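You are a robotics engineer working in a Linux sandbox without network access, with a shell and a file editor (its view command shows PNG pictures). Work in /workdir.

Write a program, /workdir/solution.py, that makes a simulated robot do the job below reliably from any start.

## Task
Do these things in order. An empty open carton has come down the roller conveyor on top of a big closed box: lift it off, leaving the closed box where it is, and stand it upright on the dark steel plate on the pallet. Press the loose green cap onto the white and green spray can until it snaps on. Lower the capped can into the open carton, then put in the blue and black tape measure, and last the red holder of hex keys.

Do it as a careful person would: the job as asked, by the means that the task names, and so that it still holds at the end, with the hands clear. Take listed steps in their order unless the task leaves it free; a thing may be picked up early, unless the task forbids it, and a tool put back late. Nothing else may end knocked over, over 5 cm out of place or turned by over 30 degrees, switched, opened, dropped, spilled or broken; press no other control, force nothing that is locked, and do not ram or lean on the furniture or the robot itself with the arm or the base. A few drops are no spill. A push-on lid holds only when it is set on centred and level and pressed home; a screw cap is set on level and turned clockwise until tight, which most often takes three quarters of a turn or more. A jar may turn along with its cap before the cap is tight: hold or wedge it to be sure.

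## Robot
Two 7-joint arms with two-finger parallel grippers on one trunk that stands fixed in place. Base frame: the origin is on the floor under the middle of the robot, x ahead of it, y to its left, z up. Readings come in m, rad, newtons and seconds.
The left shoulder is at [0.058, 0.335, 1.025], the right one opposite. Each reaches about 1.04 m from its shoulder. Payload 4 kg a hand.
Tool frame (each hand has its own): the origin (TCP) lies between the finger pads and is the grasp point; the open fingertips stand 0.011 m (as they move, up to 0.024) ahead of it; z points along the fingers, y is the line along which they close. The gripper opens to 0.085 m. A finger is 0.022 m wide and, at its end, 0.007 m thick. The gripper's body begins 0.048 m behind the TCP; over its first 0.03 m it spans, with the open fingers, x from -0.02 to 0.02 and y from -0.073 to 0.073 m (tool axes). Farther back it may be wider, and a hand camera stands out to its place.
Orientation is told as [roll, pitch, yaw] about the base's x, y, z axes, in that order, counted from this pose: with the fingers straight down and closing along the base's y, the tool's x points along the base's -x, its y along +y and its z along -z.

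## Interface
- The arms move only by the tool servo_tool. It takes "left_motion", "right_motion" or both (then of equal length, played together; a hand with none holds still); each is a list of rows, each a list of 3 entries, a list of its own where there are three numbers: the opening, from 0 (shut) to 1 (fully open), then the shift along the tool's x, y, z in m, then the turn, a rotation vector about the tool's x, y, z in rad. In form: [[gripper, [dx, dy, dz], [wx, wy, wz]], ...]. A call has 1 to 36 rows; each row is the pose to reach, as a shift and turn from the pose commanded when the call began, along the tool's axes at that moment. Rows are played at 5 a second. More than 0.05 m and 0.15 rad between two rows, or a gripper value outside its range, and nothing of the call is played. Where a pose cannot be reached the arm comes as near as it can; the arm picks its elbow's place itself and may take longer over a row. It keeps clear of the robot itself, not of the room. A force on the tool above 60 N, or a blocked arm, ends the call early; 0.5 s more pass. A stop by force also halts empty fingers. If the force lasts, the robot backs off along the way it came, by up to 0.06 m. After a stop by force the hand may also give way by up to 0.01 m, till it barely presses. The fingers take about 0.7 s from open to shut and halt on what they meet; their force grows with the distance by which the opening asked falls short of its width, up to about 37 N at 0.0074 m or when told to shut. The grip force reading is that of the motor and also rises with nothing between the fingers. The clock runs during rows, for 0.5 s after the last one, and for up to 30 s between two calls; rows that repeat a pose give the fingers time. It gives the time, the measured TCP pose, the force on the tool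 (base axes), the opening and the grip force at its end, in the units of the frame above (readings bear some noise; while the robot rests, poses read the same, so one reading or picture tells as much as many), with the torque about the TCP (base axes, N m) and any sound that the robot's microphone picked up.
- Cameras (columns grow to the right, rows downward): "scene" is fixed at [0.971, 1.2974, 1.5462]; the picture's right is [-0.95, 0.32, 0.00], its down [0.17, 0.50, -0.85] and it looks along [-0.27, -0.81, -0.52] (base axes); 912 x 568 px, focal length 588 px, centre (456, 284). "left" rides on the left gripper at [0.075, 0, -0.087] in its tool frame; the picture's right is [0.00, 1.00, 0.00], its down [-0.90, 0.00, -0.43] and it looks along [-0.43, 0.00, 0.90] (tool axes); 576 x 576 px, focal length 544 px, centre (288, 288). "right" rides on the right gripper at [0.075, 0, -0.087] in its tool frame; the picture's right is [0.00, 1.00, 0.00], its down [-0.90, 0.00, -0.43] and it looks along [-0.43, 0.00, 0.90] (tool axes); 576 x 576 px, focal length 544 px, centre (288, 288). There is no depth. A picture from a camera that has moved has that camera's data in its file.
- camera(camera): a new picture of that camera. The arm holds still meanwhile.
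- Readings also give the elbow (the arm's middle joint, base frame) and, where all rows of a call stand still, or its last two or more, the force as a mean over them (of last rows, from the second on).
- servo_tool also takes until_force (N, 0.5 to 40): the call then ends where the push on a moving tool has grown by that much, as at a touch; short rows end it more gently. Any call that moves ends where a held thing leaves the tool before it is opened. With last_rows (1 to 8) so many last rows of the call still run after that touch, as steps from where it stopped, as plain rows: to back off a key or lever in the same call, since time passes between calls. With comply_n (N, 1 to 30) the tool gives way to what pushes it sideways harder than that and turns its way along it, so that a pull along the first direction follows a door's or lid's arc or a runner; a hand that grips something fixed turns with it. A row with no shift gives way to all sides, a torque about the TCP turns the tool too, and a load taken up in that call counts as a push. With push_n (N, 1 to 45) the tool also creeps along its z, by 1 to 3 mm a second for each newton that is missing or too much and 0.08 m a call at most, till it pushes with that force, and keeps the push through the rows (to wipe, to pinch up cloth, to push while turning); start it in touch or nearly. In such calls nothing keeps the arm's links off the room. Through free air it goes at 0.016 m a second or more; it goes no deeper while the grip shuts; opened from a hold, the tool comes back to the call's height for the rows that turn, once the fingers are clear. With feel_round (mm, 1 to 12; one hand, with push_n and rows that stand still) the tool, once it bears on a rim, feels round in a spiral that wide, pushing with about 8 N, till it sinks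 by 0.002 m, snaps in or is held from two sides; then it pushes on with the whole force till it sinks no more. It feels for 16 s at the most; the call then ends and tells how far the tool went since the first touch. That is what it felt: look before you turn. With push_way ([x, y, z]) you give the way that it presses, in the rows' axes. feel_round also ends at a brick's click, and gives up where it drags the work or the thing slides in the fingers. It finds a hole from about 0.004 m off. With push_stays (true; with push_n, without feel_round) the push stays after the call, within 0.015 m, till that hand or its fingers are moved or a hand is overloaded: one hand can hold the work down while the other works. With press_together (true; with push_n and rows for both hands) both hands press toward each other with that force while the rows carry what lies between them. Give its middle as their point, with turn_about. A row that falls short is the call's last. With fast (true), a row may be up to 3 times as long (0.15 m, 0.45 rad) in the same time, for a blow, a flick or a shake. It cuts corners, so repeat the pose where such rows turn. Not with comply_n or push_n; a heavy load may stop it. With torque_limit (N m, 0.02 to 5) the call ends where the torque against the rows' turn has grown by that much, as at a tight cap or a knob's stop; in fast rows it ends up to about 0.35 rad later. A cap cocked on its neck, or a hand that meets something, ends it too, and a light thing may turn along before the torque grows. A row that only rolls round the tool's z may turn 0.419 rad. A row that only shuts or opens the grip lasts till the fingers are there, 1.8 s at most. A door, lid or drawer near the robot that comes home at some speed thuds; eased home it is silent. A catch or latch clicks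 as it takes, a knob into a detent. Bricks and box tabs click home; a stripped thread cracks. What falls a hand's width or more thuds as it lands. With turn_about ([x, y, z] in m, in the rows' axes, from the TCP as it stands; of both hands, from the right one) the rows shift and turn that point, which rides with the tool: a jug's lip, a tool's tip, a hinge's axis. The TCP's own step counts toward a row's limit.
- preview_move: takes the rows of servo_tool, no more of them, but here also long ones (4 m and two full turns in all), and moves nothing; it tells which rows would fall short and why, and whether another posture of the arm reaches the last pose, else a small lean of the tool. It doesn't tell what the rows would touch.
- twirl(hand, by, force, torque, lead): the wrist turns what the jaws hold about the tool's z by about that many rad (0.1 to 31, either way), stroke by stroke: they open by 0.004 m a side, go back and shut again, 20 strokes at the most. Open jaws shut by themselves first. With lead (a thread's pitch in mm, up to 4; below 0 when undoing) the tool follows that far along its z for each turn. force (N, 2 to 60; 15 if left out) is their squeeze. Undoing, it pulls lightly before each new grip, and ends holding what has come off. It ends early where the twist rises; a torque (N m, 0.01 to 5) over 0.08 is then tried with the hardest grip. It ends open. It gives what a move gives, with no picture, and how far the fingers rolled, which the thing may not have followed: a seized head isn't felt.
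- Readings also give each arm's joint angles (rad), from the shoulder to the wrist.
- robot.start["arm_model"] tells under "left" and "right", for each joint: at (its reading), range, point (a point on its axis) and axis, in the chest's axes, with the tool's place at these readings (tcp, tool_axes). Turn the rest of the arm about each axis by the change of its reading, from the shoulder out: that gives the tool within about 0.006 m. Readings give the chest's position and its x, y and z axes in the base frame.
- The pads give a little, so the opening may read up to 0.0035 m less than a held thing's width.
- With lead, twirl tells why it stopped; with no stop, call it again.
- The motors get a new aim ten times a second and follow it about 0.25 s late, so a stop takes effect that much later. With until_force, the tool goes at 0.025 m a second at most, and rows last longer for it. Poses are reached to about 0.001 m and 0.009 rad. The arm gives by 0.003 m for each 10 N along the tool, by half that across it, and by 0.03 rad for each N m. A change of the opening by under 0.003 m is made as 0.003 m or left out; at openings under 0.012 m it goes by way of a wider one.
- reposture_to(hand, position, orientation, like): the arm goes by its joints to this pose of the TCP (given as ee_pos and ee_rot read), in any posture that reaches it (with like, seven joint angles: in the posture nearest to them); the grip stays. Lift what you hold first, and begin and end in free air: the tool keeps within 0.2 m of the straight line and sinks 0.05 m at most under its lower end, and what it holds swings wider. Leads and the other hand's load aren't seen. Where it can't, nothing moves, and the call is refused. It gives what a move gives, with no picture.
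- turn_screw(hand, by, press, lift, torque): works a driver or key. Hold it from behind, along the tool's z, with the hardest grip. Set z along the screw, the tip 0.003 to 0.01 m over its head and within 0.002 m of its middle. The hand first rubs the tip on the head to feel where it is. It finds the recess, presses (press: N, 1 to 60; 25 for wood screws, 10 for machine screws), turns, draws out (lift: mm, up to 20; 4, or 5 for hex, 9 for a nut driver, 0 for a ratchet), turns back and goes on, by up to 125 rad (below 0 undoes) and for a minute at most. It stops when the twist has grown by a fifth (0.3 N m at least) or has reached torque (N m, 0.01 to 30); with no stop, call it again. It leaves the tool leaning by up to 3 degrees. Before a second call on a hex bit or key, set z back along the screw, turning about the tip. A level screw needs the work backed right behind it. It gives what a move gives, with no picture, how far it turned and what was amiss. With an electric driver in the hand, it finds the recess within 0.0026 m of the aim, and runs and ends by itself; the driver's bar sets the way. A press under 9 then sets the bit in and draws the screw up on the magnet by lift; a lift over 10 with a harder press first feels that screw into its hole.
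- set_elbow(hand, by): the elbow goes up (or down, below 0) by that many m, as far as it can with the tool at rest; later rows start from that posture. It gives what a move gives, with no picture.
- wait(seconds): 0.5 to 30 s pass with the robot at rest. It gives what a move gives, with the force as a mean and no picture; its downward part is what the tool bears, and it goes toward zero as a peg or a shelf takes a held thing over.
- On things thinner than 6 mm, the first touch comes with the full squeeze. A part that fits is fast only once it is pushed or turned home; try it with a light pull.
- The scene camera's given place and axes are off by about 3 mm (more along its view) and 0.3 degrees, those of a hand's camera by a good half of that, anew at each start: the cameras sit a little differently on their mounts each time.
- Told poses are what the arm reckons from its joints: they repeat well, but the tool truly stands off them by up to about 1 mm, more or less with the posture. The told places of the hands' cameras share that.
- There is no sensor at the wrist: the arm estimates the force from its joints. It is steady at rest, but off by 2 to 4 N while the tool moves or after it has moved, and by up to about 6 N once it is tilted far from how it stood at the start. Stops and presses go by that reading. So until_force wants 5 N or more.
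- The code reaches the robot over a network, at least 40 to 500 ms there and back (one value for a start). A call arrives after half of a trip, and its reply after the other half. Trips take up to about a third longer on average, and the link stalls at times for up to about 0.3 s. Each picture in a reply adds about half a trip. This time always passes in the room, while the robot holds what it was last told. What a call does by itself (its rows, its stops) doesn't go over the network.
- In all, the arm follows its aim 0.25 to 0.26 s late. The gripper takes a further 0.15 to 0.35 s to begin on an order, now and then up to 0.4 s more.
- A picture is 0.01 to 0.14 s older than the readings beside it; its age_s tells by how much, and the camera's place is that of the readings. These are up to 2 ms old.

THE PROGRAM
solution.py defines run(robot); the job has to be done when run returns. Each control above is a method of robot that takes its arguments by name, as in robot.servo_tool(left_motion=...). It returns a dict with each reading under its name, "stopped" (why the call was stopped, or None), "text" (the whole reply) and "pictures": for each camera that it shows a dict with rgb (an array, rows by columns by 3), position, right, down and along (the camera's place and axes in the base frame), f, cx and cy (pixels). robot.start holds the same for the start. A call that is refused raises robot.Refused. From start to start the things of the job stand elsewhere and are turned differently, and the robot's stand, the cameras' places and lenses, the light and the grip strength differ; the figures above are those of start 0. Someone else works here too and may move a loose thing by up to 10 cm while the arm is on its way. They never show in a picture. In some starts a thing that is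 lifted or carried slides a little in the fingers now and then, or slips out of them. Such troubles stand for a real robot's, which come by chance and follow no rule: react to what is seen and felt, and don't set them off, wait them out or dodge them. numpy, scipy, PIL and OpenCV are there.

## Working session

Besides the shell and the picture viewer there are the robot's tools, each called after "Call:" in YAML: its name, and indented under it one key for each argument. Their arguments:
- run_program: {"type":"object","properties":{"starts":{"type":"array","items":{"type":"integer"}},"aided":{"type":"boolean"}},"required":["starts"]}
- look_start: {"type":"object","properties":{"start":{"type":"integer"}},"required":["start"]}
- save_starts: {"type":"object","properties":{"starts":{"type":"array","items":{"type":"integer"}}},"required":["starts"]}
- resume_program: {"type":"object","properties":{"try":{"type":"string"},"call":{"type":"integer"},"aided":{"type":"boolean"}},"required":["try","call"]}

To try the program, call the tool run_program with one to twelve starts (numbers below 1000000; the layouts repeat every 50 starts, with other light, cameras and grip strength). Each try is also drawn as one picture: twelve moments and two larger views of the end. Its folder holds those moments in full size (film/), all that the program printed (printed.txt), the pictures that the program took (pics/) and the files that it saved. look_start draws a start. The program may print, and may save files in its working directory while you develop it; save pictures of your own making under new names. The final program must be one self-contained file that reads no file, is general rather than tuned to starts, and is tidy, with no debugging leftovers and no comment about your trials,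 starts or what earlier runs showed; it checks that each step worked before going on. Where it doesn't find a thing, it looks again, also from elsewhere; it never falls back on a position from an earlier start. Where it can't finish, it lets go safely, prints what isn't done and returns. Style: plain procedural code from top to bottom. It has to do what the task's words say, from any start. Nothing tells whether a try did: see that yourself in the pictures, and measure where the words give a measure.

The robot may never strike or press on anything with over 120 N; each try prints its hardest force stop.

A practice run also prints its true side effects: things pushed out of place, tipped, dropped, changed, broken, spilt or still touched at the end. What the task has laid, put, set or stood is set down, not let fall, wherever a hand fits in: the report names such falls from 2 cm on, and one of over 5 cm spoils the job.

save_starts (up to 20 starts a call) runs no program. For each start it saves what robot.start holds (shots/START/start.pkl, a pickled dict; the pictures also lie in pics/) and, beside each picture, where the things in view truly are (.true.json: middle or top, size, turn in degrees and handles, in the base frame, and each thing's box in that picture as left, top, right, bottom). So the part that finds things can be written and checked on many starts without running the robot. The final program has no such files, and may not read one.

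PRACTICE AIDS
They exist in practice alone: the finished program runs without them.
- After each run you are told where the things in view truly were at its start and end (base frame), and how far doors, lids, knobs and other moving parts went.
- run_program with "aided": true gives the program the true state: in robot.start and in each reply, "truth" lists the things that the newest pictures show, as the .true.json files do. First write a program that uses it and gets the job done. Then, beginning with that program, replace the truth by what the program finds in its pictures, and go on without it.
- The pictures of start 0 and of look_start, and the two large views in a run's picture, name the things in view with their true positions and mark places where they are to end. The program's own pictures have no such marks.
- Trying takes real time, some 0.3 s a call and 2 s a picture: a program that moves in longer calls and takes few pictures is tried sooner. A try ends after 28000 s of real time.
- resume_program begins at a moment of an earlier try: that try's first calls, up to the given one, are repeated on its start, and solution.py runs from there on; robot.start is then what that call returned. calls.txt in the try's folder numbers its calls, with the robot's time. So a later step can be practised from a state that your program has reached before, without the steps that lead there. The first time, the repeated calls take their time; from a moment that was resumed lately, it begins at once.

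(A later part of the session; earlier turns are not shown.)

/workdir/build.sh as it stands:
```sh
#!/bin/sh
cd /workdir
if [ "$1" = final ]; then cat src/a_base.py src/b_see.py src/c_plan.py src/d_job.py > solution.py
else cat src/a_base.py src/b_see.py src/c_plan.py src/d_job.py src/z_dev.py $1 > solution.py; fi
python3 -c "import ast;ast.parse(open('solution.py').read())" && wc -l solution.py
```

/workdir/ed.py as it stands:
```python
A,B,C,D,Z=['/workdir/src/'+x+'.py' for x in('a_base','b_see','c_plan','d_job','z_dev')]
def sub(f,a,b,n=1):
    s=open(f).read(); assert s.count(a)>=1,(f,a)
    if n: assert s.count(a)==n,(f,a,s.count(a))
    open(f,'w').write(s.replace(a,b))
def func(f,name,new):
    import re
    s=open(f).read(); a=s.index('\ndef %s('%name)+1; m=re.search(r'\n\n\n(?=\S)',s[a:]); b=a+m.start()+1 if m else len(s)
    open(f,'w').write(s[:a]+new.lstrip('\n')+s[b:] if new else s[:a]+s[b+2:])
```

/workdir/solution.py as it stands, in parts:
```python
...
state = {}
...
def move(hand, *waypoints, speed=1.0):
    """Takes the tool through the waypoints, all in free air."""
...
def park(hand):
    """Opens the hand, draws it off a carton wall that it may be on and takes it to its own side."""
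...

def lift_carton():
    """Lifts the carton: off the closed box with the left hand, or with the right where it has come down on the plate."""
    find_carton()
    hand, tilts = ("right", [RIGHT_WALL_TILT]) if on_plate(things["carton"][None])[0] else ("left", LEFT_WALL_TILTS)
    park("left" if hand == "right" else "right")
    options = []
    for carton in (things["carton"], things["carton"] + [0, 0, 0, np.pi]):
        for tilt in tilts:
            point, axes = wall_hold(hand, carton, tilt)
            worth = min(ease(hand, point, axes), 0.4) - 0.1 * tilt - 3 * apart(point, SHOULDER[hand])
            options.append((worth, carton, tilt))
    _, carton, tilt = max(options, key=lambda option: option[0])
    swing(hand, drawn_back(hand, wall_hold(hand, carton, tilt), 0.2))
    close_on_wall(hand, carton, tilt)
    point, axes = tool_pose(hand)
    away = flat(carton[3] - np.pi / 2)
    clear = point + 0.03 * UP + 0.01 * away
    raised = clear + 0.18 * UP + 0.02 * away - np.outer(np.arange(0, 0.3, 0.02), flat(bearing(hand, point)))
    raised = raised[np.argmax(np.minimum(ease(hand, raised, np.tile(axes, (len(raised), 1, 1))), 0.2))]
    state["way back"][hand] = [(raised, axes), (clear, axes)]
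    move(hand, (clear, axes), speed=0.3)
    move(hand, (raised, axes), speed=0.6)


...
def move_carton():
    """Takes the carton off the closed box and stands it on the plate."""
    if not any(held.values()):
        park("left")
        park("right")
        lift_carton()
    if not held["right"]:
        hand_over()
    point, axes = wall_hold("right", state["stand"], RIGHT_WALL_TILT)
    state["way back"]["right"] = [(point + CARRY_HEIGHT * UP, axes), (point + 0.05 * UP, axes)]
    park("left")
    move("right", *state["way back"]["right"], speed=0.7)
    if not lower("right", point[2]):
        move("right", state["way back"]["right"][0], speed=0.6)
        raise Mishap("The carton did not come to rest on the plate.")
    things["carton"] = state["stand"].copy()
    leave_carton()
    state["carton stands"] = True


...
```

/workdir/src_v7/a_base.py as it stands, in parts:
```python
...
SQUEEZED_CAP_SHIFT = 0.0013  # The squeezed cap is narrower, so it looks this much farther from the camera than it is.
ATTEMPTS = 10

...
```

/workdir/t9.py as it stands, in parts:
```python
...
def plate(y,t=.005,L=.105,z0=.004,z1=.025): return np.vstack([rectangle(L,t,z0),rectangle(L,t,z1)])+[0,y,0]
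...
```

View /workdir/runs/052_start204/film.png

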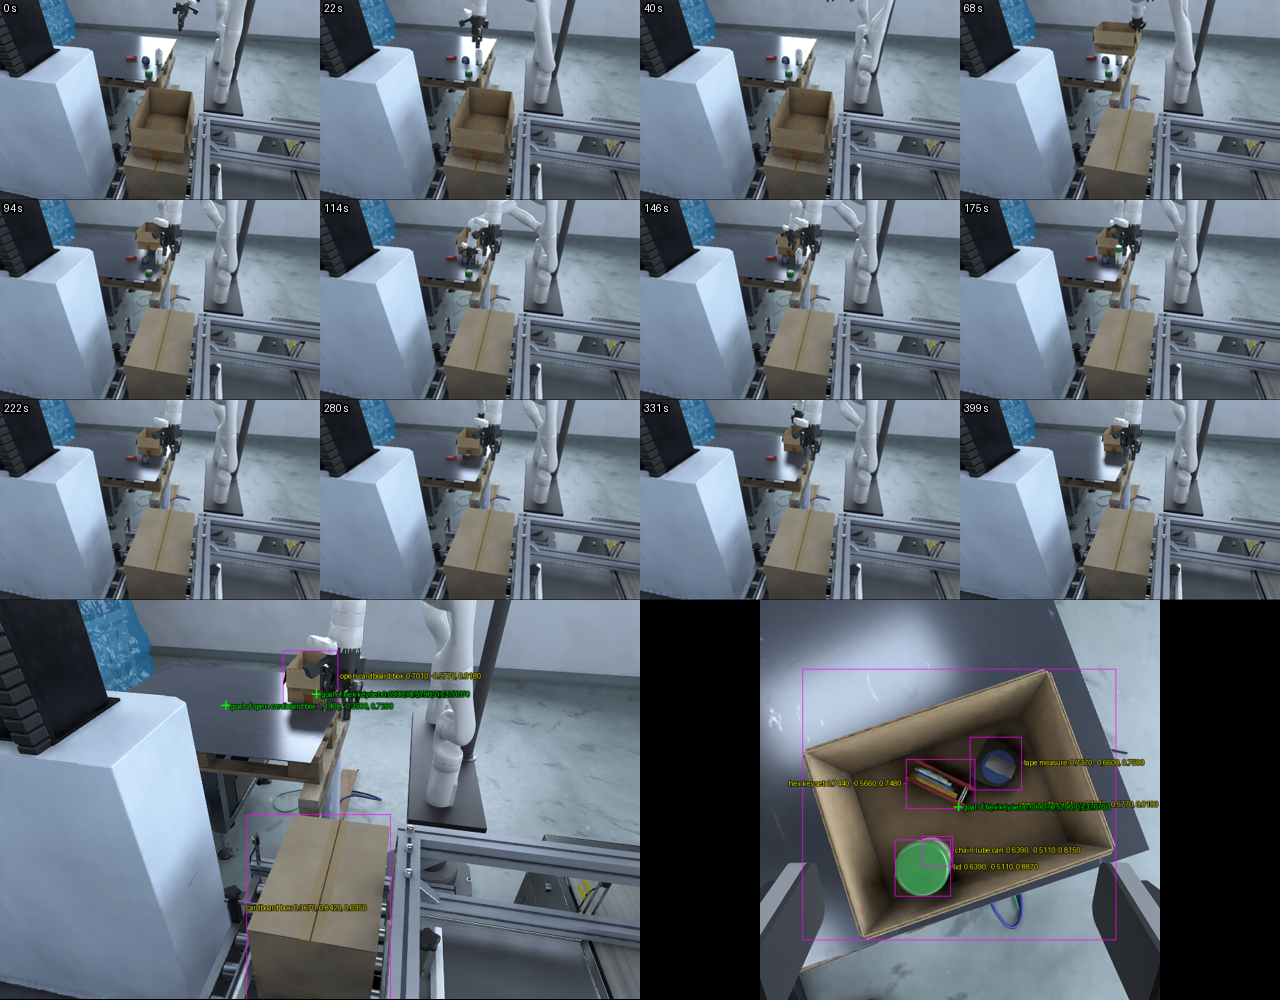

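View /workdir/runs/052_start201/film.png

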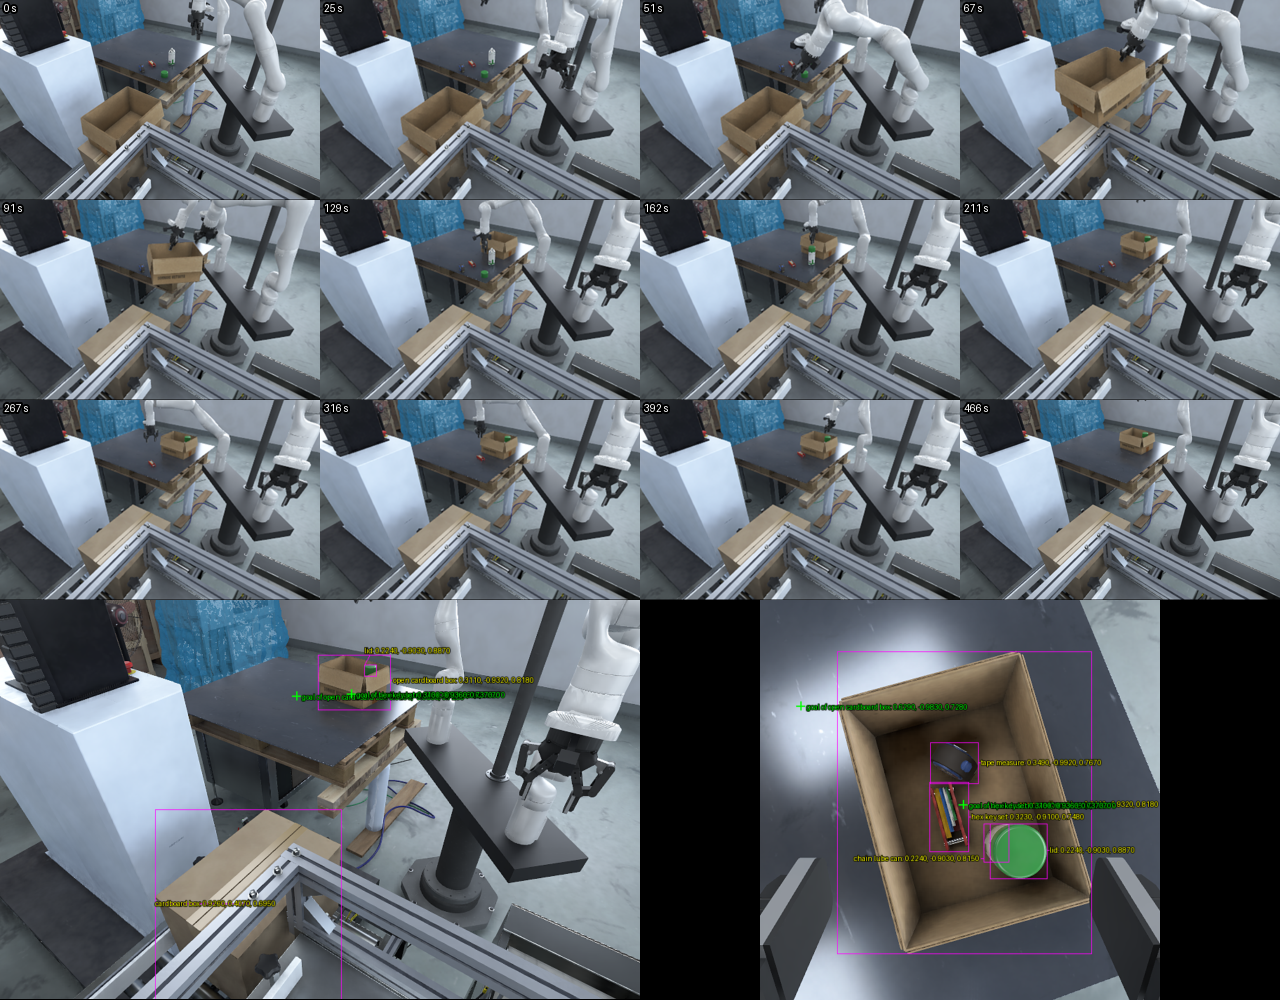

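Call:
run_program:
  starts: [212,213,214,215,216,217,218,219,220,221,222,223]

```text
start 212: the program ran to its end; ended at 305 s after 127 calls; force stops 0; side effects: none; picture: runs/053_start212/film.png
truly, at the start (base frame, m): open cardboard box middle [0.887, 0.443, 0.93], turned -135.0 degrees; steel plate top [0.594, -0.947, 0.728], turned -135.0 degrees; chain lube can middle [0.651, -0.524, 0.809], turned 103.0 degrees; tape measure middle [0.637, -0.361, 0.761], turned -90.0 degrees; hex key set middle [0.499, -0.658, 0.742], turned 106.0 degrees; cardboard box middle [0.89, 0.442, 0.695], turned -135.0 degrees
truly, at the end (base frame, m): open cardboard box middle [0.292, -0.829, 0.818], turned 109.0 degrees; steel plate top [0.594, -0.947, 0.728], turned -135.0 degrees; chain lube can middle [0.301, -0.739, 0.815], turned 93.0 degrees; tape measure middle [0.338, -0.854, 0.767], turned -116.0 degrees; hex key set middle [0.264, -0.827, 0.748], turned 109.0 degrees; cardboard box middle [0.89, 0.442, 0.695], turned -135.0 degrees; lid middle [0.301, -0.739, 0.887], turned -161.0 degrees
All done.

start 213: the program ran to its end; ended at 306 s after 130 calls; force stops 0; side effects: none; picture: runs/053_start213/film.png
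truly, at the start (base frame, m): open cardboard box middle [0.887, 0.443, 0.93], turned -135.0 degrees; steel plate top [0.594, -0.947, 0.728], turned -135.0 degrees; chain lube can middle [0.312, -0.455, 0.809], turned -46.0 degrees; tape measure middle [0.393, -0.421, 0.761], turned -59.0 degrees; hex key set middle [0.635, -0.602, 0.742], turned -8.0 degrees; cardboard box middle [0.89, 0.442, 0.695], turned -135.0 degrees
truly, at the end (base frame, m): open cardboard box middle [0.324, -0.819, 0.818], turned 89.0 degrees; steel plate top [0.594, -0.947, 0.728], turned -135.0 degrees; chain lube can middle [0.369, -0.736, 0.815], turned -62.0 degrees; tape measure middle [0.298, -0.88, 0.767], turned 0.0 degrees; hex key set middle [0.283, -0.806, 0.748], turned -46.0 degrees; cardboard box middle [0.89, 0.442, 0.695], turned -135.0 degrees; lid middle [0.369, -0.736, 0.887], turned 179.0 degrees
All done.

start 214: the program ran to its end; ended at 328 s after 125 calls; force stops 0; side effects: none; picture: runs/053_start214/film.png
truly, at the start (base frame, m): open cardboard box middle [0.922, 0.478, 0.93], turned -135.0 degrees; steel plate top [0.63, -0.912, 0.728], turned -135.0 degrees; chain lube can middle [0.493, -0.45, 0.809], turned 120.0 degrees; tape measure middle [0.649, -0.512, 0.761], turned -165.0 degrees; hex key set middle [0.738, -0.57, 0.742], turned 90.0 degrees; cardboard box middle [0.926, 0.477, 0.695], turned -135.0 degrees
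truly, at the end (base frame, m): open cardboard box middle [0.355, -0.783, 0.818], turned 79.0 degrees; steel plate top [0.63, -0.912, 0.728], turned -135.0 degrees; chain lube can middle [0.32, -0.69, 0.815], turned 79.0 degrees; tape measure middle [0.318, -0.818, 0.767], turned 124.0 degrees; hex key set middle [0.385, -0.777, 0.748], turned 79.0 degrees; cardboard box middle [0.926, 0.477, 0.695], turned -135.0 degrees; lid middle [0.32, -0.69, 0.887], turned 155.0 degrees
All done.

start 215: the program ran to its end; ended at 300 s after 145 calls; force stops 0; side effects: none; picture: runs/053_start215/film.png
truly, at the start (base frame, m): open cardboard box middle [0.314, 0.89, 0.93], turned -90.0 degrees; steel plate top [1.09, -0.3, 0.728], turned -90.0 degrees; chain lube can middle [0.538, -0.158, 0.809], turned 70.0 degrees; tape measure middle [0.759, -0.108, 0.761], turned 0.0 degrees; hex key set middle [0.881, -0.15, 0.742], turned -91.0 degrees; cardboard box middle [0.317, 0.892, 0.695], turned -90.0 degrees
truly, at the end (base frame, m): open cardboard box middle [0.704, -0.486, 0.818], turned 89.0 degrees; steel plate top [1.09, -0.3, 0.728], turned -90.0 degrees; chain lube can middle [0.643, -0.42, 0.815], turned 54.0 degrees; tape measure middle [0.748, -0.482, 0.767], turned 45.0 degrees; hex key set middle [0.665, -0.558, 0.748], turned -136.0 degrees; cardboard box middle [0.317, 0.892, 0.695], turned -90.0 degrees; lid middle [0.643, -0.42, 0.887], turned -136.0 degrees
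All done.

start 216: the program ran to its end; ended at 341 s after 163 calls; force stops 0; side effects: none; picture: runs/053_start216/film.png
truly, at the start (base frame, m): open cardboard box middle [0.264, 0.94, 0.93], turned -90.0 degrees; steel plate top [1.04, -0.25, 0.728], turned -90.0 degrees; chain lube can middle [0.626, -0.04, 0.809], turned -1.0 degrees; tape measure middle [0.812, 0.053, 0.761], turned -30.0 degrees; hex key set middle [0.802, 0.162, 0.742], turned 72.0 degrees; cardboard box middle [0.267, 0.942, 0.695], turned -90.0 degrees
truly, at the end (base frame, m): open cardboard box middle [0.651, -0.423, 0.818], turned 89.0 degrees; steel plate top [1.04, -0.25, 0.728], turned -90.0 degrees; chain lube can middle [0.593, -0.353, 0.815], turned -32.0 degrees; tape measure middle [0.604, -0.475, 0.767], turned -1.0 degrees; hex key set middle [0.671, -0.415, 0.748], turned -91.0 degrees; cardboard box middle [0.267, 0.942, 0.695], turned -90.0 degrees; lid middle [0.593, -0.353, 0.887], turned -136.0 degrees
All done.

start 217: the program ran to its end; ended at 295 s after 142 calls; force stops 0; side effects: none; picture: runs/053_start217/film.png
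truly, at the start (base frame, m): open cardboard box middle [0.264, 0.99, 0.93], turned -90.0 degrees; steel plate top [1.04, -0.2, 0.728], turned -90.0 degrees; chain lube can middle [0.623, 0.036, 0.809], turned -21.0 degrees; tape measure middle [0.762, 0.024, 0.761], turned -8.0 degrees; hex key set middle [0.74, -0.07, 0.742], turned -151.0 degrees; cardboard box middle [0.267, 0.992, 0.695], turned -90.0 degrees
truly, at the end (base frame, m): open cardboard box middle [0.652, -0.447, 0.818], turned 90.0 degrees; steel plate top [1.04, -0.2, 0.728], turned -90.0 degrees; chain lube can middle [0.59, -0.384, 0.815], turned -51.0 degrees; tape measure middle [0.696, -0.442, 0.767], turned 45.0 degrees; hex key set middle [0.697, -0.539, 0.748], turned 135.0 degrees; cardboard box middle [0.267, 0.992, 0.695], turned -90.0 degrees; lid middle [0.59, -0.384, 0.887], turned -134.0 degrees
The fingers met something on their way to the key holder.
All done.

start 218: the program ran to its end; ended at 292 s after 126 calls; force stops 0; side effects: none; picture: runs/053_start218/film.png
truly, at the start (base frame, m): open cardboard box middle [0.922, 0.478, 0.93], turned -135.0 degrees; chain lube can middle [0.431, -0.467, 0.809], turned -141.0 degrees; tape measure middle [0.541, -0.453, 0.761], turned 30.0 degrees; hex key set middle [0.743, -0.45, 0.742], turned -69.0 degrees; cardboard box middle [0.926, 0.477, 0.695], turned -135.0 degrees
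truly, at the end (base frame, m): open cardboard box middle [0.359, -0.782, 0.818], turned 79.0 degrees; steel plate top [0.63, -0.912, 0.728], turned -135.0 degrees; chain lube can middle [0.325, -0.69, 0.815], turned 177.0 degrees; tape measure middle [0.323, -0.816, 0.767], turned -56.0 degrees; hex key set middle [0.386, -0.768, 0.748], turned -101.0 degrees; cardboard box middle [0.926, 0.477, 0.695], turned -135.0 degrees; lid middle [0.325, -0.69, 0.887], turned 155.0 degrees
All done.

start 219: the program ran to its end; ended at 290 s after 127 calls; force stops 0; side effects: none; picture: runs/053_start219/film.png
truly, at the start (base frame, m): open cardboard box middle [0.264, 0.94, 0.93], turned -90.0 degrees; steel plate top [1.04, -0.25, 0.728], turned -90.0 degrees; chain lube can middle [0.566, -0.15, 0.809], turned -9.0 degrees; tape measure middle [0.656, -0.02, 0.761], turned 33.0 degrees; hex key set middle [0.695, -0.134, 0.742], turned 148.0 degrees; cardboard box middle [0.267, 0.942, 0.695], turned -90.0 degrees
truly, at the end (base frame, m): open cardboard box middle [0.651, -0.458, 0.818], turned 89.0 degrees; chain lube can middle [0.605, -0.372, 0.815], turned -69.0 degrees; tape measure middle [0.64, -0.518, 0.767], turned 0.0 degrees; hex key set middle [0.681, -0.428, 0.748], turned 90.0 degrees; cardboard box middle [0.267, 0.942, 0.695], turned -90.0 degrees; lid middle [0.605, -0.372, 0.887], turned 180.0 degrees
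All done.

start 220: the program ran to its end; ended at 307 s after 127 calls; force stops 0; side effects: none; picture: runs/053_start220/film.png
truly, at the start (base frame, m): open cardboard box middle [0.922, 0.478, 0.93], turned -135.0 degrees; steel plate top [0.63, -0.912, 0.728], turned -135.0 degrees; chain lube can middle [0.545, -0.503, 0.809], turned -70.0 degrees; tape measure middle [0.68, -0.423, 0.761], turned -122.0 degrees; hex key set middle [0.792, -0.506, 0.742], turned -155.0 degrees; cardboard box middle [0.926, 0.477, 0.695], turned -135.0 degrees
truly, at the end (base frame, m): open cardboard box middle [0.322, -0.807, 0.818], turned 89.0 degrees; steel plate top [0.63, -0.912, 0.728], turned -135.0 degrees; chain lube can middle [0.361, -0.727, 0.815], turned -101.0 degrees; tape measure middle [0.351, -0.851, 0.767], turned 44.0 degrees; hex key set middle [0.29, -0.822, 0.748], turned 90.0 degrees; cardboard box middle [0.926, 0.477, 0.695], turned -135.0 degrees; lid middle [0.361, -0.727, 0.887], turned 165.0 degrees
All done.

start 221: the program ran to its end; ended at 307 s after 126 calls; force stops 0; side effects: none; picture: runs/053_start221/film.png
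truly, at the start (base frame, m): open cardboard box middle [0.922, 0.478, 0.93], turned -135.0 degrees; steel plate top [0.63, -0.912, 0.728], turned -135.0 degrees; chain lube can middle [0.574, -0.52, 0.809], turned 82.0 degrees; tape measure middle [0.736, -0.356, 0.761], turned 44.0 degrees; hex key set middle [0.772, -0.544, 0.742], turned -36.0 degrees; cardboard box middle [0.926, 0.477, 0.695], turned -135.0 degrees
truly, at the end (base frame, m): open cardboard box middle [0.323, -0.806, 0.818], turned 89.0 degrees; steel plate top [0.63, -0.912, 0.728], turned -135.0 degrees; chain lube can middle [0.366, -0.73, 0.815], turned 52.0 degrees; tape measure middle [0.345, -0.861, 0.767], turned -136.0 degrees; hex key set middle [0.29, -0.812, 0.748], turned -91.0 degrees; cardboard box middle [0.926, 0.477, 0.695], turned -135.0 degrees; lid middle [0.366, -0.73, 0.887], turned 166.0 degrees
All done.

start 222: the program ran to its end; ended at 271 s after 126 calls; force stops 0; side effects: none; picture: runs/053_start222/film.png
truly, at the start (base frame, m): open cardboard box middle [0.922, 0.478, 0.93], turned -135.0 degrees; steel plate top [0.63, -0.912, 0.728], turned -135.0 degrees; chain lube can middle [0.443, -0.353, 0.809], turned -167.0 degrees; tape measure middle [0.713, -0.497, 0.761], turned -77.0 degrees; hex key set middle [0.535, -0.479, 0.742], turned 20.0 degrees; cardboard box middle [0.926, 0.477, 0.695], turned -135.0 degrees
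truly, at the end (base frame, m): open cardboard box middle [0.323, -0.809, 0.818], turned 109.0 degrees; steel plate top [0.63, -0.912, 0.728], turned -135.0 degrees; chain lube can middle [0.34, -0.721, 0.815], turned 168.0 degrees; tape measure middle [0.361, -0.854, 0.767], turned -115.0 degrees; hex key set middle [0.298, -0.809, 0.748], turned -70.0 degrees; cardboard box middle [0.926, 0.477, 0.695], turned -135.0 degrees; lid middle [0.34, -0.721, 0.887], turned -173.0 degrees
All done.

start 223: the program ran to its end; ended at 295 s after 124 calls; force stops 0; side effects: none; picture: runs/053_start223/film.png
truly, at the start (base frame, m): open cardboard box middle [0.922, 0.478, 0.93], turned -135.0 degrees; steel plate top [0.629, -0.912, 0.728], turned -135.0 degrees; chain lube can middle [0.405, -0.508, 0.809], turned -44.0 degrees; tape measure middle [0.731, -0.509, 0.761], turned 171.0 degrees; hex key set middle [0.617, -0.508, 0.742], turned -128.0 degrees; cardboard box middle [0.926, 0.477, 0.695], turned -135.0 degrees
truly, at the end (base frame, m): open cardboard box middle [0.323, -0.809, 0.818], turned 89.0 degrees; steel plate top [0.629, -0.912, 0.728], turned -135.0 degrees; chain lube can middle [0.369, -0.726, 0.815], turned -58.0 degrees; tape measure middle [0.318, -0.869, 0.767], turned 180.0 degrees; hex key set middle [0.293, -0.781, 0.748], turned 90.0 degrees; cardboard box middle [0.926, 0.477, 0.695], turned -135.0 degrees; lid middle [0.369, -0.726, 0.887], turned 168.0 degrees
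The left arm stopped in row 3 (left hand): the held thing left the tool; the commanded pose is now the measured one.
All done.
```

```bash
cd /workdir && head -c 600 runs/053_start223/calls.txt; echo; sed -n 22,40p runs/053_start223/calls.txt | cut -c1-220
```

```text
1 6.3 s servo_tool
2 11.7 s servo_tool
3 16.4 s reposture_to
4 16.6 s camera
5 19.6 s reposture_to
6 19.8 s camera
7 22.6 s reposture_to
8 22.8 s camera
9 25.3 s reposture_to
10 25.5 s camera
11 31.0 s servo_tool
12 34.3 s reposture_to
13 35.9 s servo_tool
14 37.9 s reposture_to
15 40.4 s reposture_to
16 40.7 s camera
17 44.2 s reposture_to
18 44.4 s camera
19 50.3 s reposture_to
20 51.9 s servo_tool
21 52.2 s camera
22 53.6 s servo_tool
23 53.9 s camera
24 56.0 s servo_tool
25 59.5 s servo_tool
26 61.4 s servo_tool
27 63.2 s servo_tool
28 68.3 s servo_tool
29 69.9 s servo_tool
30 73.9 s servo
22 53.6 s servo_tool
23 53.9 s camera
24 56.0 s servo_tool
25 59.5 s servo_tool
26 61.4 s servo_tool
27 63.2 s servo_tool
28 68.3 s servo_tool
29 69.9 s servo_tool
30 73.9 s servo_tool
31 74.1 s camera
32 75.5 s servo_tool
33 75.8 s camera
34 78.9 s servo_tool
35 82.4 s servo_tool
36 84.4 s servo_tool
37 86.0 s servo_tool
38 87.5 s servo_tool
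39 91.9 s reposture_to
40 99.7 s servo_tool
```

View /workdir/runs/053_start223/film.png

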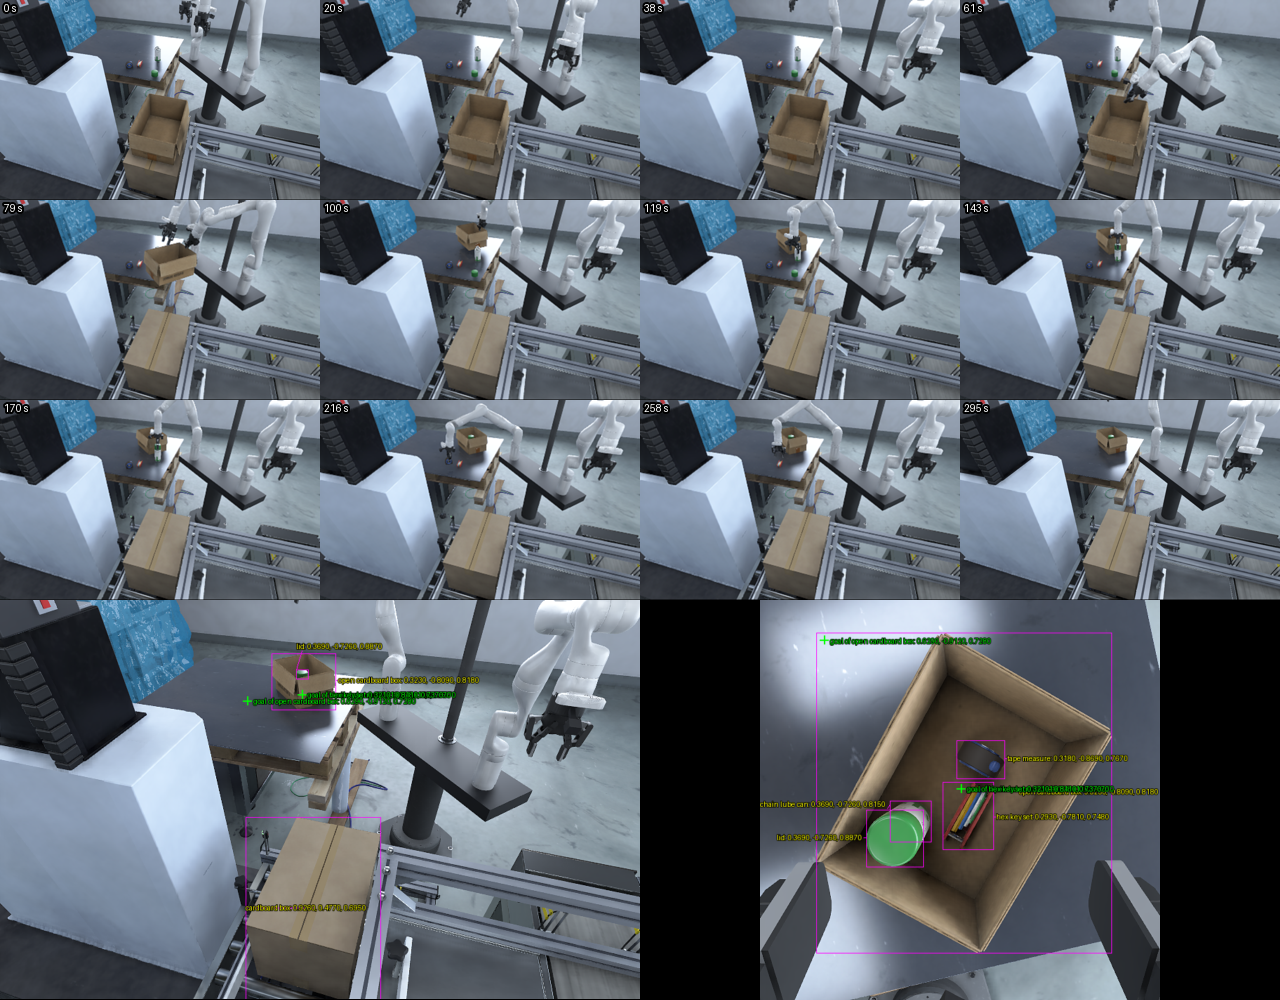

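```bash
cd /workdir && cat > e53.py <<'EOF'
from ed import *
sub(D,'''def lift_carton():
    """Lifts the carton: off the closed box with the left hand, or with the right where it has come down on the plate."""
''','''def take_carton():
    """Grips the carton and plans its lift: with the left hand, or with the right where it has come down on the plate."""
''')
sub(D,'''    move(hand, (clear, axes), speed=0.3)
    move(hand, (raised, axes), speed=0.6)
''','''    state["lift"] = [(hand, (clear, axes), 0.3), (hand, (raised, axes), 0.6)]


def lift_carton():
    """Goes through what is left of the planned lift."""
    while state["lift"]:
        hand, pose, speed = state["lift"][0]
        move(hand, pose, speed=speed)
        state["lift"].pop(0)
''')
sub(D,'''        park("right")
        lift_carton()
''','''        park("right")
        take_carton()
    lift_carton()
''')
EOF
python3 e53.py && ./build.sh final && sed -n '/^def take_carton/,/^def leave_carton/p' solution.py; cp solution.py final_v2.py
```

```text
1358 solution.py
def take_carton():
    """Grips the carton and plans its lift: with the left hand, or with the right where it has come down on the plate."""
    find_carton()
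    hand, tilts = ("right", [RIGHT_WALL_TILT]) if on_plate(things["carton"][None])[0] else ("left", LEFT_WALL_TILTS)
    park("left" if hand == "right" else "right")
    options = []
    for carton in (things["carton"], things["carton"] + [0, 0, 0, np.pi]):
        for tilt in tilts:
            point, axes = wall_hold(hand, carton, tilt)
            worth = min(ease(hand, point, axes), 0.4) - 0.1 * tilt - 3 * apart(point, SHOULDER[hand])
            options.append((worth, carton, tilt))
    _, carton, tilt = max(options, key=lambda option: option[0])
    swing(hand, drawn_back(hand, wall_hold(hand, carton, tilt), 0.2))
    close_on_wall(hand, carton, tilt)
    point, axes = tool_pose(hand)
    away = flat(carton[3] - np.pi / 2)
    clear = point + 0.03 * UP + 0.01 * away
    raised = clear + 0.18 * UP + 0.02 * away - np.outer(np.arange(0, 0.3, 0.02), flat(bearing(hand, point)))
    raised = raised[np.argmax(np.minimum(ease(hand, raised, np.tile(axes, (len(raised), 1, 1))), 0.2))]
    state["way back"][hand] = [(raised, axes), (clear, axes)]
    state["lift"] = [(hand, (clear, axes), 0.3), (hand, (raised, axes), 0.6)]


def lift_carton():
    """Goes through what is left of the planned lift."""
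    while state["lift"]:
        hand, pose, speed = state["lift"][0]
        move(hand, pose, speed=speed)
        state["lift"].pop(0)


def hand_over():
    """The left hand brings the carton before the chest, where the right hand takes it by a long wall."""
    tilt = state["wall tilt"]
    carton = np.append(HANDOVER + (state["plate"] + CARRY_HEIGHT) * UP, 0.0)
    meeting = wall_hold("left", carton, tilt)
    if not is_at("left", meeting):
        way = (around("left", -10, 0.4, tool_pose("left")[0][2]), tool_axes(np.radians(-70), tilt))
        state["way back"]["left"].insert(0, way)
        move("left", way, meeting, speed=0.7)
    grip("right", 0.07)
    close_on_wall("right", carton, RIGHT_WALL_TILT)


def move_carton():
    """Takes the carton off the closed box and stands it on the plate."""
    if not any(held.values()):
        park("left")
        park("right")
        take_carton()
    lift_carton()
    if not held["right"]:
        hand_over()
    point, axes = wall_hold("right", state["stand"], RIGHT_WALL_TILT)
    state["way back"]["right"] = [(point + CARRY_HEIGHT * UP, axes), (point + 0.05 * UP, axes)]
    park("left")
    move("right", *state["way back"]["right"], speed=0.7)
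    if not lower("right", point[2]):
        move("right", state["way back"]["right"][0], speed=0.6)
        raise Mishap("The carton did not come to rest on the plate.")
    things["carton"] = state["stand"].copy()
    leave_carton()
    state["carton stands"] = True


def leave_carton():
```

Call:
run_program:
  starts: [224,225,226,227,228,229,230,231,232,233,234,235]

```text
start 224: the program ran to its end; ended at 602 s after 299 calls; force stops 0; side effects: none; picture: runs/054_start224/film.png
truly, at the start (base frame, m): open cardboard box middle [0.922, 0.478, 0.93], turned -135.0 degrees; steel plate top [0.63, -0.912, 0.728], turned -135.0 degrees; chain lube can middle [0.373, -0.505, 0.809], turned -7.0 degrees; tape measure middle [0.731, -0.521, 0.761], turned 51.0 degrees; hex key set middle [0.456, -0.624, 0.742], turned 45.0 degrees; cardboard box middle [0.926, 0.477, 0.695], turned -135.0 degrees
truly, at the end (base frame, m): open cardboard box middle [0.275, -0.948, 0.818], turned 68.0 degrees; steel plate top [0.63, -0.912, 0.728], turned -135.0 degrees; chain lube can middle [0.27, -1.011, 0.767], turned -158.0 degrees; tape measure middle [0.321, -0.92, 0.767], turned -157.0 degrees; hex key set middle [0.259, -0.853, 0.748], turned -67.0 degrees; cardboard box middle [0.926, 0.477, 0.695], turned -135.0 degrees
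The cap slipped out of the right hand.
The capped can slipped out of the right hand.
The lying can is out of reach.
The lying can is out of reach.
The lying can is out of reach.
The lying can is out of reach.
The lying can slipped out of the right hand.
The lying can slipped out of the right hand.
The lying can is out of reach.
The key holder slipped out of the right hand.
The key holder slipped out of the right hand.
All done.

start 225: the program ran to its end; ended at 282 s after 125 calls; force stops 0; side effects: none; picture: runs/054_start225/film.png
truly, at the start (base frame, m): open cardboard box middle [0.922, 0.478, 0.93], turned -135.0 degrees; steel plate top [0.63, -0.912, 0.728], turned -135.0 degrees; chain lube can middle [0.6, -0.462, 0.809], turned 38.0 degrees; tape measure middle [0.771, -0.487, 0.761], turned -54.0 degrees; hex key set middle [0.422, -0.431, 0.742], turned 93.0 degrees; cardboard box middle [0.926, 0.477, 0.695], turned -135.0 degrees
truly, at the end (base frame, m): open cardboard box middle [0.321, -0.817, 0.818], turned 89.0 degrees; steel plate top [0.63, -0.912, 0.728], turned -135.0 degrees; chain lube can middle [0.369, -0.735, 0.815], turned 8.0 degrees; tape measure middle [0.322, -0.875, 0.767], turned -1.0 degrees; hex key set middle [0.287, -0.789, 0.748], turned 89.0 degrees; cardboard box middle [0.926, 0.477, 0.695], turned -135.0 degrees; lid middle [0.369, -0.735, 0.887], turned 166.0 degrees
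All done.

start 226: the program ran to its end; ended at 358 s after 147 calls; force stops 0; side effects: none; picture: runs/054_start226/film.png
truly, at the start (base frame, m): open cardboard box middle [0.264, 0.99, 0.93], turned -90.0 degrees; steel plate top [1.04, -0.2, 0.728], turned -90.0 degrees; chain lube can middle [0.549, -0.042, 0.809], turned 112.0 degrees; tape measure middle [0.739, 0.075, 0.761], turned 48.0 degrees; hex key set middle [0.64, -0.083, 0.742], turned 78.0 degrees; cardboard box middle [0.267, 0.992, 0.695], turned -90.0 degrees
truly, at the end (base frame, m): open cardboard box middle [0.653, -0.442, 0.818], turned 89.0 degrees; steel plate top [1.04, -0.2, 0.728], turned -90.0 degrees; chain lube can middle [0.605, -0.361, 0.815], turned 37.0 degrees; tape measure middle [0.676, -0.502, 0.767], turned -1.0 degrees; hex key set middle [0.683, -0.41, 0.748], turned -91.0 degrees; cardboard box middle [0.267, 0.992, 0.695], turned -90.0 degrees; lid middle [0.605, -0.361, 0.887], turned 179.0 degrees
The tape slipped out of the right hand.
All done.

start 227: the program ran to its end; ended at 390 s after 175 calls; force stops 0; side effects: none; picture: runs/054_start227/film.png
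truly, at the start (base frame, m): open cardboard box middle [0.922, 0.478, 0.93], turned -135.0 degrees; chain lube can middle [0.51, -0.375, 0.809], turned -48.0 degrees; tape measure middle [0.501, -0.487, 0.761], turned 41.0 degrees; hex key set middle [0.619, -0.42, 0.742], turned 142.0 degrees; cardboard box middle [0.926, 0.477, 0.695], turned -135.0 degrees
truly, at the end (base frame, m): open cardboard box middle [0.321, -0.8, 0.818], turned 89.0 degrees; steel plate top [0.629, -0.912, 0.728], turned -135.0 degrees; chain lube can middle [0.362, -0.719, 0.815], turned -94.0 degrees; tape measure middle [0.356, -0.845, 0.767], turned -136.0 degrees; hex key set middle [0.298, -0.792, 0.748], turned 89.0 degrees; cardboard box middle [0.926, 0.477, 0.695], turned -135.0 degrees; lid middle [0.362, -0.719, 0.887], turned 170.0 degrees
The key holder slipped out of the right hand.
The key holder is no longer where it was.
The key holder slipped out of the right hand.
All done.

start 228: the program ran to its end; ended at 322 s after 146 calls; force stops 0; side effects: none; picture: runs/054_start228/film.png
truly, at the start (base frame, m): open cardboard box middle [0.264, 0.99, 0.93], turned -90.0 degrees; steel plate top [1.04, -0.2, 0.728], turned -90.0 degrees; chain lube can middle [0.483, -0.052, 0.809], turned -104.0 degrees; tape measure middle [0.708, 0.175, 0.761], turned -167.0 degrees; hex key set middle [0.866, 0.025, 0.742], turned -143.0 degrees; cardboard box middle [0.267, 0.992, 0.695], turned -90.0 degrees
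truly, at the end (base frame, m): open cardboard box middle [0.649, -0.45, 0.818], turned 89.0 degrees; steel plate top [1.04, -0.2, 0.728], turned -90.0 degrees; chain lube can middle [0.607, -0.367, 0.815], turned 178.0 degrees; tape measure middle [0.689, -0.543, 0.767], turned 134.0 degrees; hex key set middle [0.694, -0.429, 0.748], turned -136.0 degrees; cardboard box middle [0.267, 0.992, 0.695], turned -90.0 degrees; lid middle [0.607, -0.367, 0.887], turned 177.0 degrees
The capped can slipped out of the right hand.
All done.

start 229: the program ran to its end; ended at 272 s after 125 calls; force stops 0; side effects: none; picture: runs/054_start229/film.png
truly, at the start (base frame, m): open cardboard box middle [0.922, 0.478, 0.93], turned -135.0 degrees; steel plate top [0.629, -0.912, 0.728], turned -135.0 degrees; chain lube can middle [0.7, -0.351, 0.809], turned -163.0 degrees; tape measure middle [0.621, -0.423, 0.761], turned -88.0 degrees; hex key set middle [0.793, -0.556, 0.742], turned -22.0 degrees; cardboard box middle [0.926, 0.477, 0.695], turned -135.0 degrees
truly, at the end (base frame, m): open cardboard box middle [0.356, -0.782, 0.818], turned 79.0 degrees; steel plate top [0.629, -0.912, 0.728], turned -135.0 degrees; chain lube can middle [0.326, -0.696, 0.815], turned 142.0 degrees; tape measure middle [0.306, -0.811, 0.767], turned -56.0 degrees; hex key set middle [0.39, -0.783, 0.748], turned 34.0 degrees; cardboard box middle [0.926, 0.477, 0.695], turned -135.0 degrees; lid middle [0.326, -0.696, 0.887], turned 155.0 degrees
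All done.

start 230: the program ran to its end; ended at 439 s after 203 calls; force stops 0; side effects: none; picture: runs/054_start230/film.png
truly, at the start (base frame, m): open cardboard box middle [0.922, 0.478, 0.93], turned -135.0 degrees; steel plate top [0.63, -0.912, 0.728], turned -135.0 degrees; chain lube can middle [0.4, -0.507, 0.809], turned 139.0 degrees; tape measure middle [0.596, -0.474, 0.761], turned 4.0 degrees; hex key set middle [0.499, -0.638, 0.742], turned -109.0 degrees; cardboard box middle [0.926, 0.477, 0.695], turned -135.0 degrees
truly, at the end (base frame, m): open cardboard box middle [0.291, -0.827, 0.818], turned 109.0 degrees; steel plate top [0.63, -0.912, 0.728], turned -135.0 degrees; chain lube can middle [0.306, -0.737, 0.815], turned 143.0 degrees; tape measure middle [0.34, -0.849, 0.767], turned -116.0 degrees; hex key set middle [0.263, -0.818, 0.748], turned 110.0 degrees; cardboard box middle [0.926, 0.477, 0.695], turned -135.0 degrees; lid middle [0.306, -0.737, 0.887], turned -172.0 degrees
The cap slipped out of the right hand.
The key holder slipped out of the right hand.
The key holder slipped out of the right hand.
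The key holder slipped out of the right hand.
All done.

start 231: the program ran to its end; ended at 361 s after 162 calls; force stops 0; side effects: none; picture: runs/054_start231/film.png
truly, at the start (base frame, m): open cardboard box middle [0.887, 0.442, 0.93], turned -135.0 degrees; steel plate top [0.594, -0.948, 0.728], turned -135.0 degrees; chain lube can middle [0.581, -0.445, 0.809], turned 81.0 degrees; tape measure middle [0.708, -0.515, 0.761], turned -165.0 degrees; hex key set middle [0.401, -0.445, 0.742], turned 114.0 degrees; cardboard box middle [0.89, 0.442, 0.695], turned -135.0 degrees
truly, at the end (base frame, m): open cardboard box middle [0.353, -0.797, 0.818], turned 79.0 degrees; steel plate top [0.594, -0.948, 0.728], turned -135.0 degrees; chain lube can middle [0.325, -0.707, 0.815], turned 41.0 degrees; tape measure middle [0.322, -0.843, 0.767], turned 124.0 degrees; hex key set middle [0.384, -0.793, 0.748], turned 79.0 degrees; cardboard box middle [0.89, 0.442, 0.695], turned -135.0 degrees; lid middle [0.325, -0.707, 0.887], turned 170.0 degrees
The fingers did not close well on the key holder.
The key holder slipped out of the right hand.
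All done.

start 232: the program ran to its end; ended at 405 s after 164 calls; force stops 0; side effects: none; picture: runs/054_start232/film.png
truly, at the start (base frame, m): open cardboard box middle [0.314, 0.89, 0.93], turned -90.0 degrees; steel plate top [1.09, -0.3, 0.728], turned -90.0 degrees; chain lube can middle [0.636, -0.194, 0.809], turned -93.0 degrees; tape measure middle [0.919, 0.093, 0.761], turned -149.0 degrees; hex key set middle [0.808, 0.136, 0.742], turned 69.0 degrees; cardboard box middle [0.317, 0.892, 0.695], turned -90.0 degrees
truly, at the end (base frame, m): open cardboard box middle [0.698, -0.51, 0.818], turned 89.0 degrees; steel plate top [1.09, -0.3, 0.728], turned -90.0 degrees; chain lube can middle [0.634, -0.443, 0.815], turned -108.0 degrees; tape measure middle [0.745, -0.5, 0.767], turned -136.0 degrees; hex key set middle [0.659, -0.567, 0.748], turned 44.0 degrees; cardboard box middle [0.317, 0.892, 0.695], turned -90.0 degrees; lid middle [0.634, -0.443, 0.887], turned -135.0 degrees
All done.

start 233: the program ran to its end; ended at 303 s after 128 calls; force stops 0; side effects: none; picture: runs/054_start233/film.png
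truly, at the start (base frame, m): open cardboard box middle [0.264, 0.99, 0.93], turned -90.0 degrees; steel plate top [1.04, -0.2, 0.728], turned -90.0 degrees; chain lube can middle [0.704, -0.087, 0.809], turned 88.0 degrees; tape measure middle [0.693, 0.054, 0.761], turned 16.0 degrees; hex key set middle [0.497, -0.067, 0.742], turned 24.0 degrees; cardboard box middle [0.267, 0.992, 0.695], turned -90.0 degrees
truly, at the end (base frame, m): open cardboard box middle [0.652, -0.441, 0.818], turned 89.0 degrees; chain lube can middle [0.59, -0.378, 0.815], turned 73.0 degrees; tape measure middle [0.628, -0.505, 0.767], turned -46.0 degrees; hex key set middle [0.674, -0.445, 0.748], turned -91.0 degrees; cardboard box middle [0.267, 0.992, 0.695], turned -90.0 degrees; lid middle [0.59, -0.378, 0.887], turned -135.0 degrees
All done.

start 234: the program ran to its end; ended at 323 s after 145 calls; force stops 0; side effects: none; picture: runs/054_start234/film.png
truly, at the start (base frame, m): open cardboard box middle [0.364, 0.74, 0.93], turned -90.0 degrees; steel plate top [1.14, -0.45, 0.728], turned -90.0 degrees; chain lube can middle [0.86, -0.14, 0.809], turned 101.0 degrees; tape measure middle [0.81, -0.231, 0.761], turned 158.0 degrees; hex key set middle [0.958, -0.015, 0.742], turned -99.0 degrees; cardboard box middle [0.367, 0.742, 0.695], turned -90.0 degrees
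truly, at the end (base frame, m): open cardboard box middle [0.755, -0.533, 0.818], turned 89.0 degrees; steel plate top [1.14, -0.45, 0.728], turned -90.0 degrees; chain lube can middle [0.694, -0.464, 0.815], turned 84.0 degrees; tape measure middle [0.79, -0.56, 0.767], turned 178.0 degrees; hex key set middle [0.722, -0.602, 0.748], turned 179.0 degrees; cardboard box middle [0.367, 0.742, 0.695], turned -90.0 degrees; lid middle [0.694, -0.464, 0.887], turned -125.0 degrees
All done.

start 235: the program ran to its end; ended at 289 s after 126 calls; force stops 0; side effects: none; picture: runs/054_start235/film.png
truly, at the start (base frame, m): open cardboard box middle [0.922, 0.478, 0.93], turned -135.0 degrees; steel plate top [0.629, -0.912, 0.728], turned -135.0 degrees; chain lube can middle [0.631, -0.454, 0.809], turned 12.0 degrees; tape measure middle [0.683, -0.383, 0.761], turned 123.0 degrees; hex key set middle [0.719, -0.609, 0.742], turned 14.0 degrees; cardboard box middle [0.926, 0.477, 0.695], turned -135.0 degrees
truly, at the end (base frame, m): open cardboard box middle [0.323, -0.806, 0.818], turned 89.0 degrees; steel plate top [0.629, -0.912, 0.728], turned -135.0 degrees; chain lube can middle [0.364, -0.725, 0.815], turned -18.0 degrees; tape measure middle [0.356, -0.852, 0.767], turned 45.0 degrees; hex key set middle [0.298, -0.803, 0.748], turned -1.0 degrees; cardboard box middle [0.926, 0.477, 0.695], turned -135.0 degrees; lid middle [0.364, -0.725, 0.887], turned 167.0 degrees
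All done.
```

View /workdir/runs/054_start224/film.png

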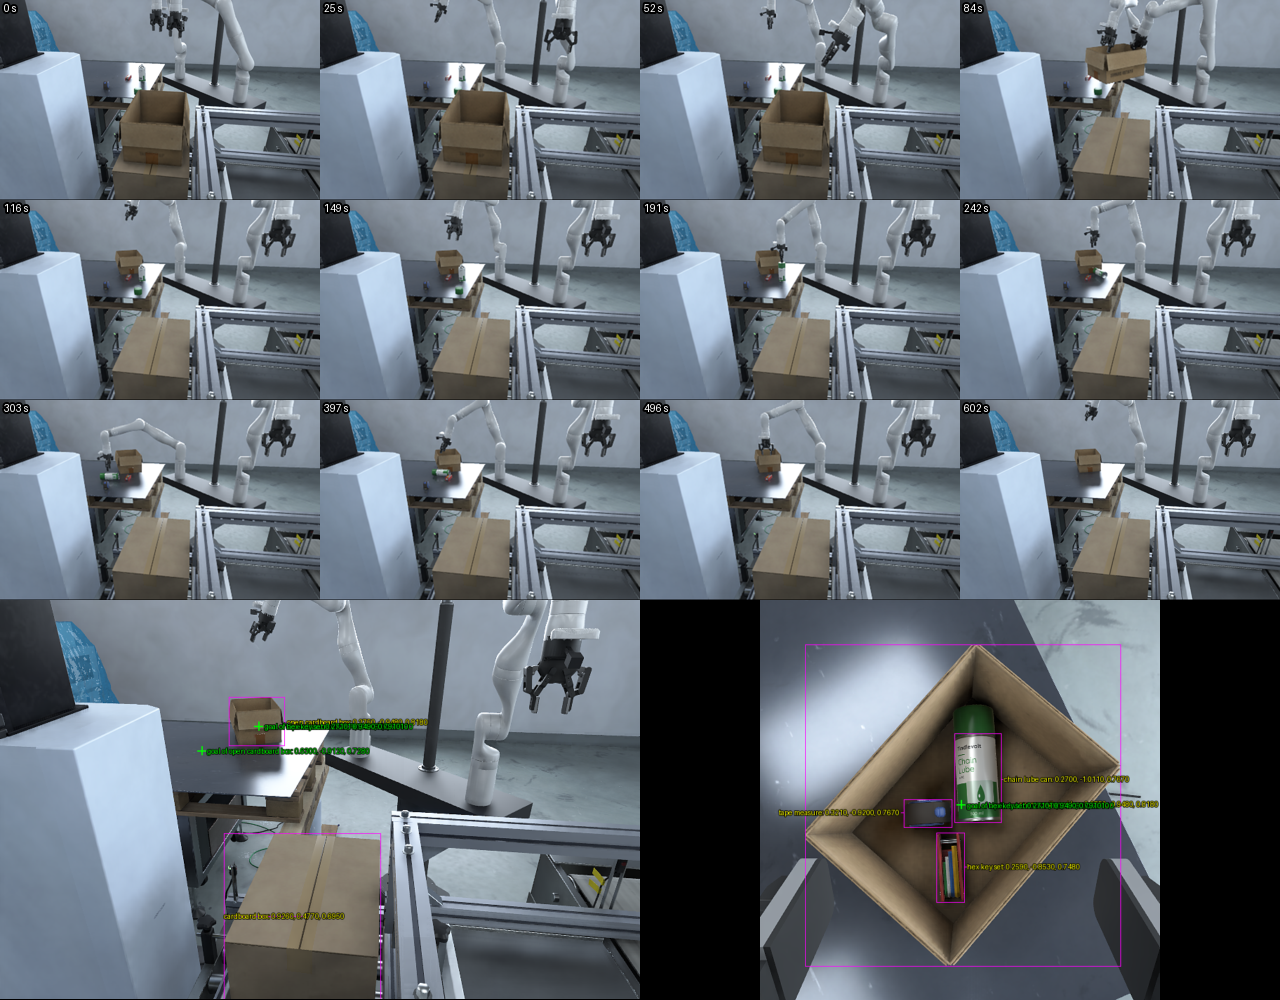

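```bash
cd /workdir; ls runs/054_start224/film runs/054_start224/pics | tail -22 | tr '\n' ' '
```

```text
300_right.json 300_right.png 302_right.json 302_right.png 305_right.json 305_right.png 308_right.json 308_right.png 310_right.json 310_right.png 321_right.json 321_right.png 323_right.json 323_right.png 325_right.json 325_right.png 328_right.json 328_right.png 330_right.json 330_right.png 344_right.json 344_right.png 
```

```bash
cd /workdir && sed -i 's/^ATTEMPTS = 10$/ATTEMPTS = 15/' src/a_base.py && ./build.sh final && cp solution.py final_v3.py && diff final_v2.py final_v3.py
```

```text
1358 solution.py
47c47
< ATTEMPTS = 10
---
> ATTEMPTS = 15
```

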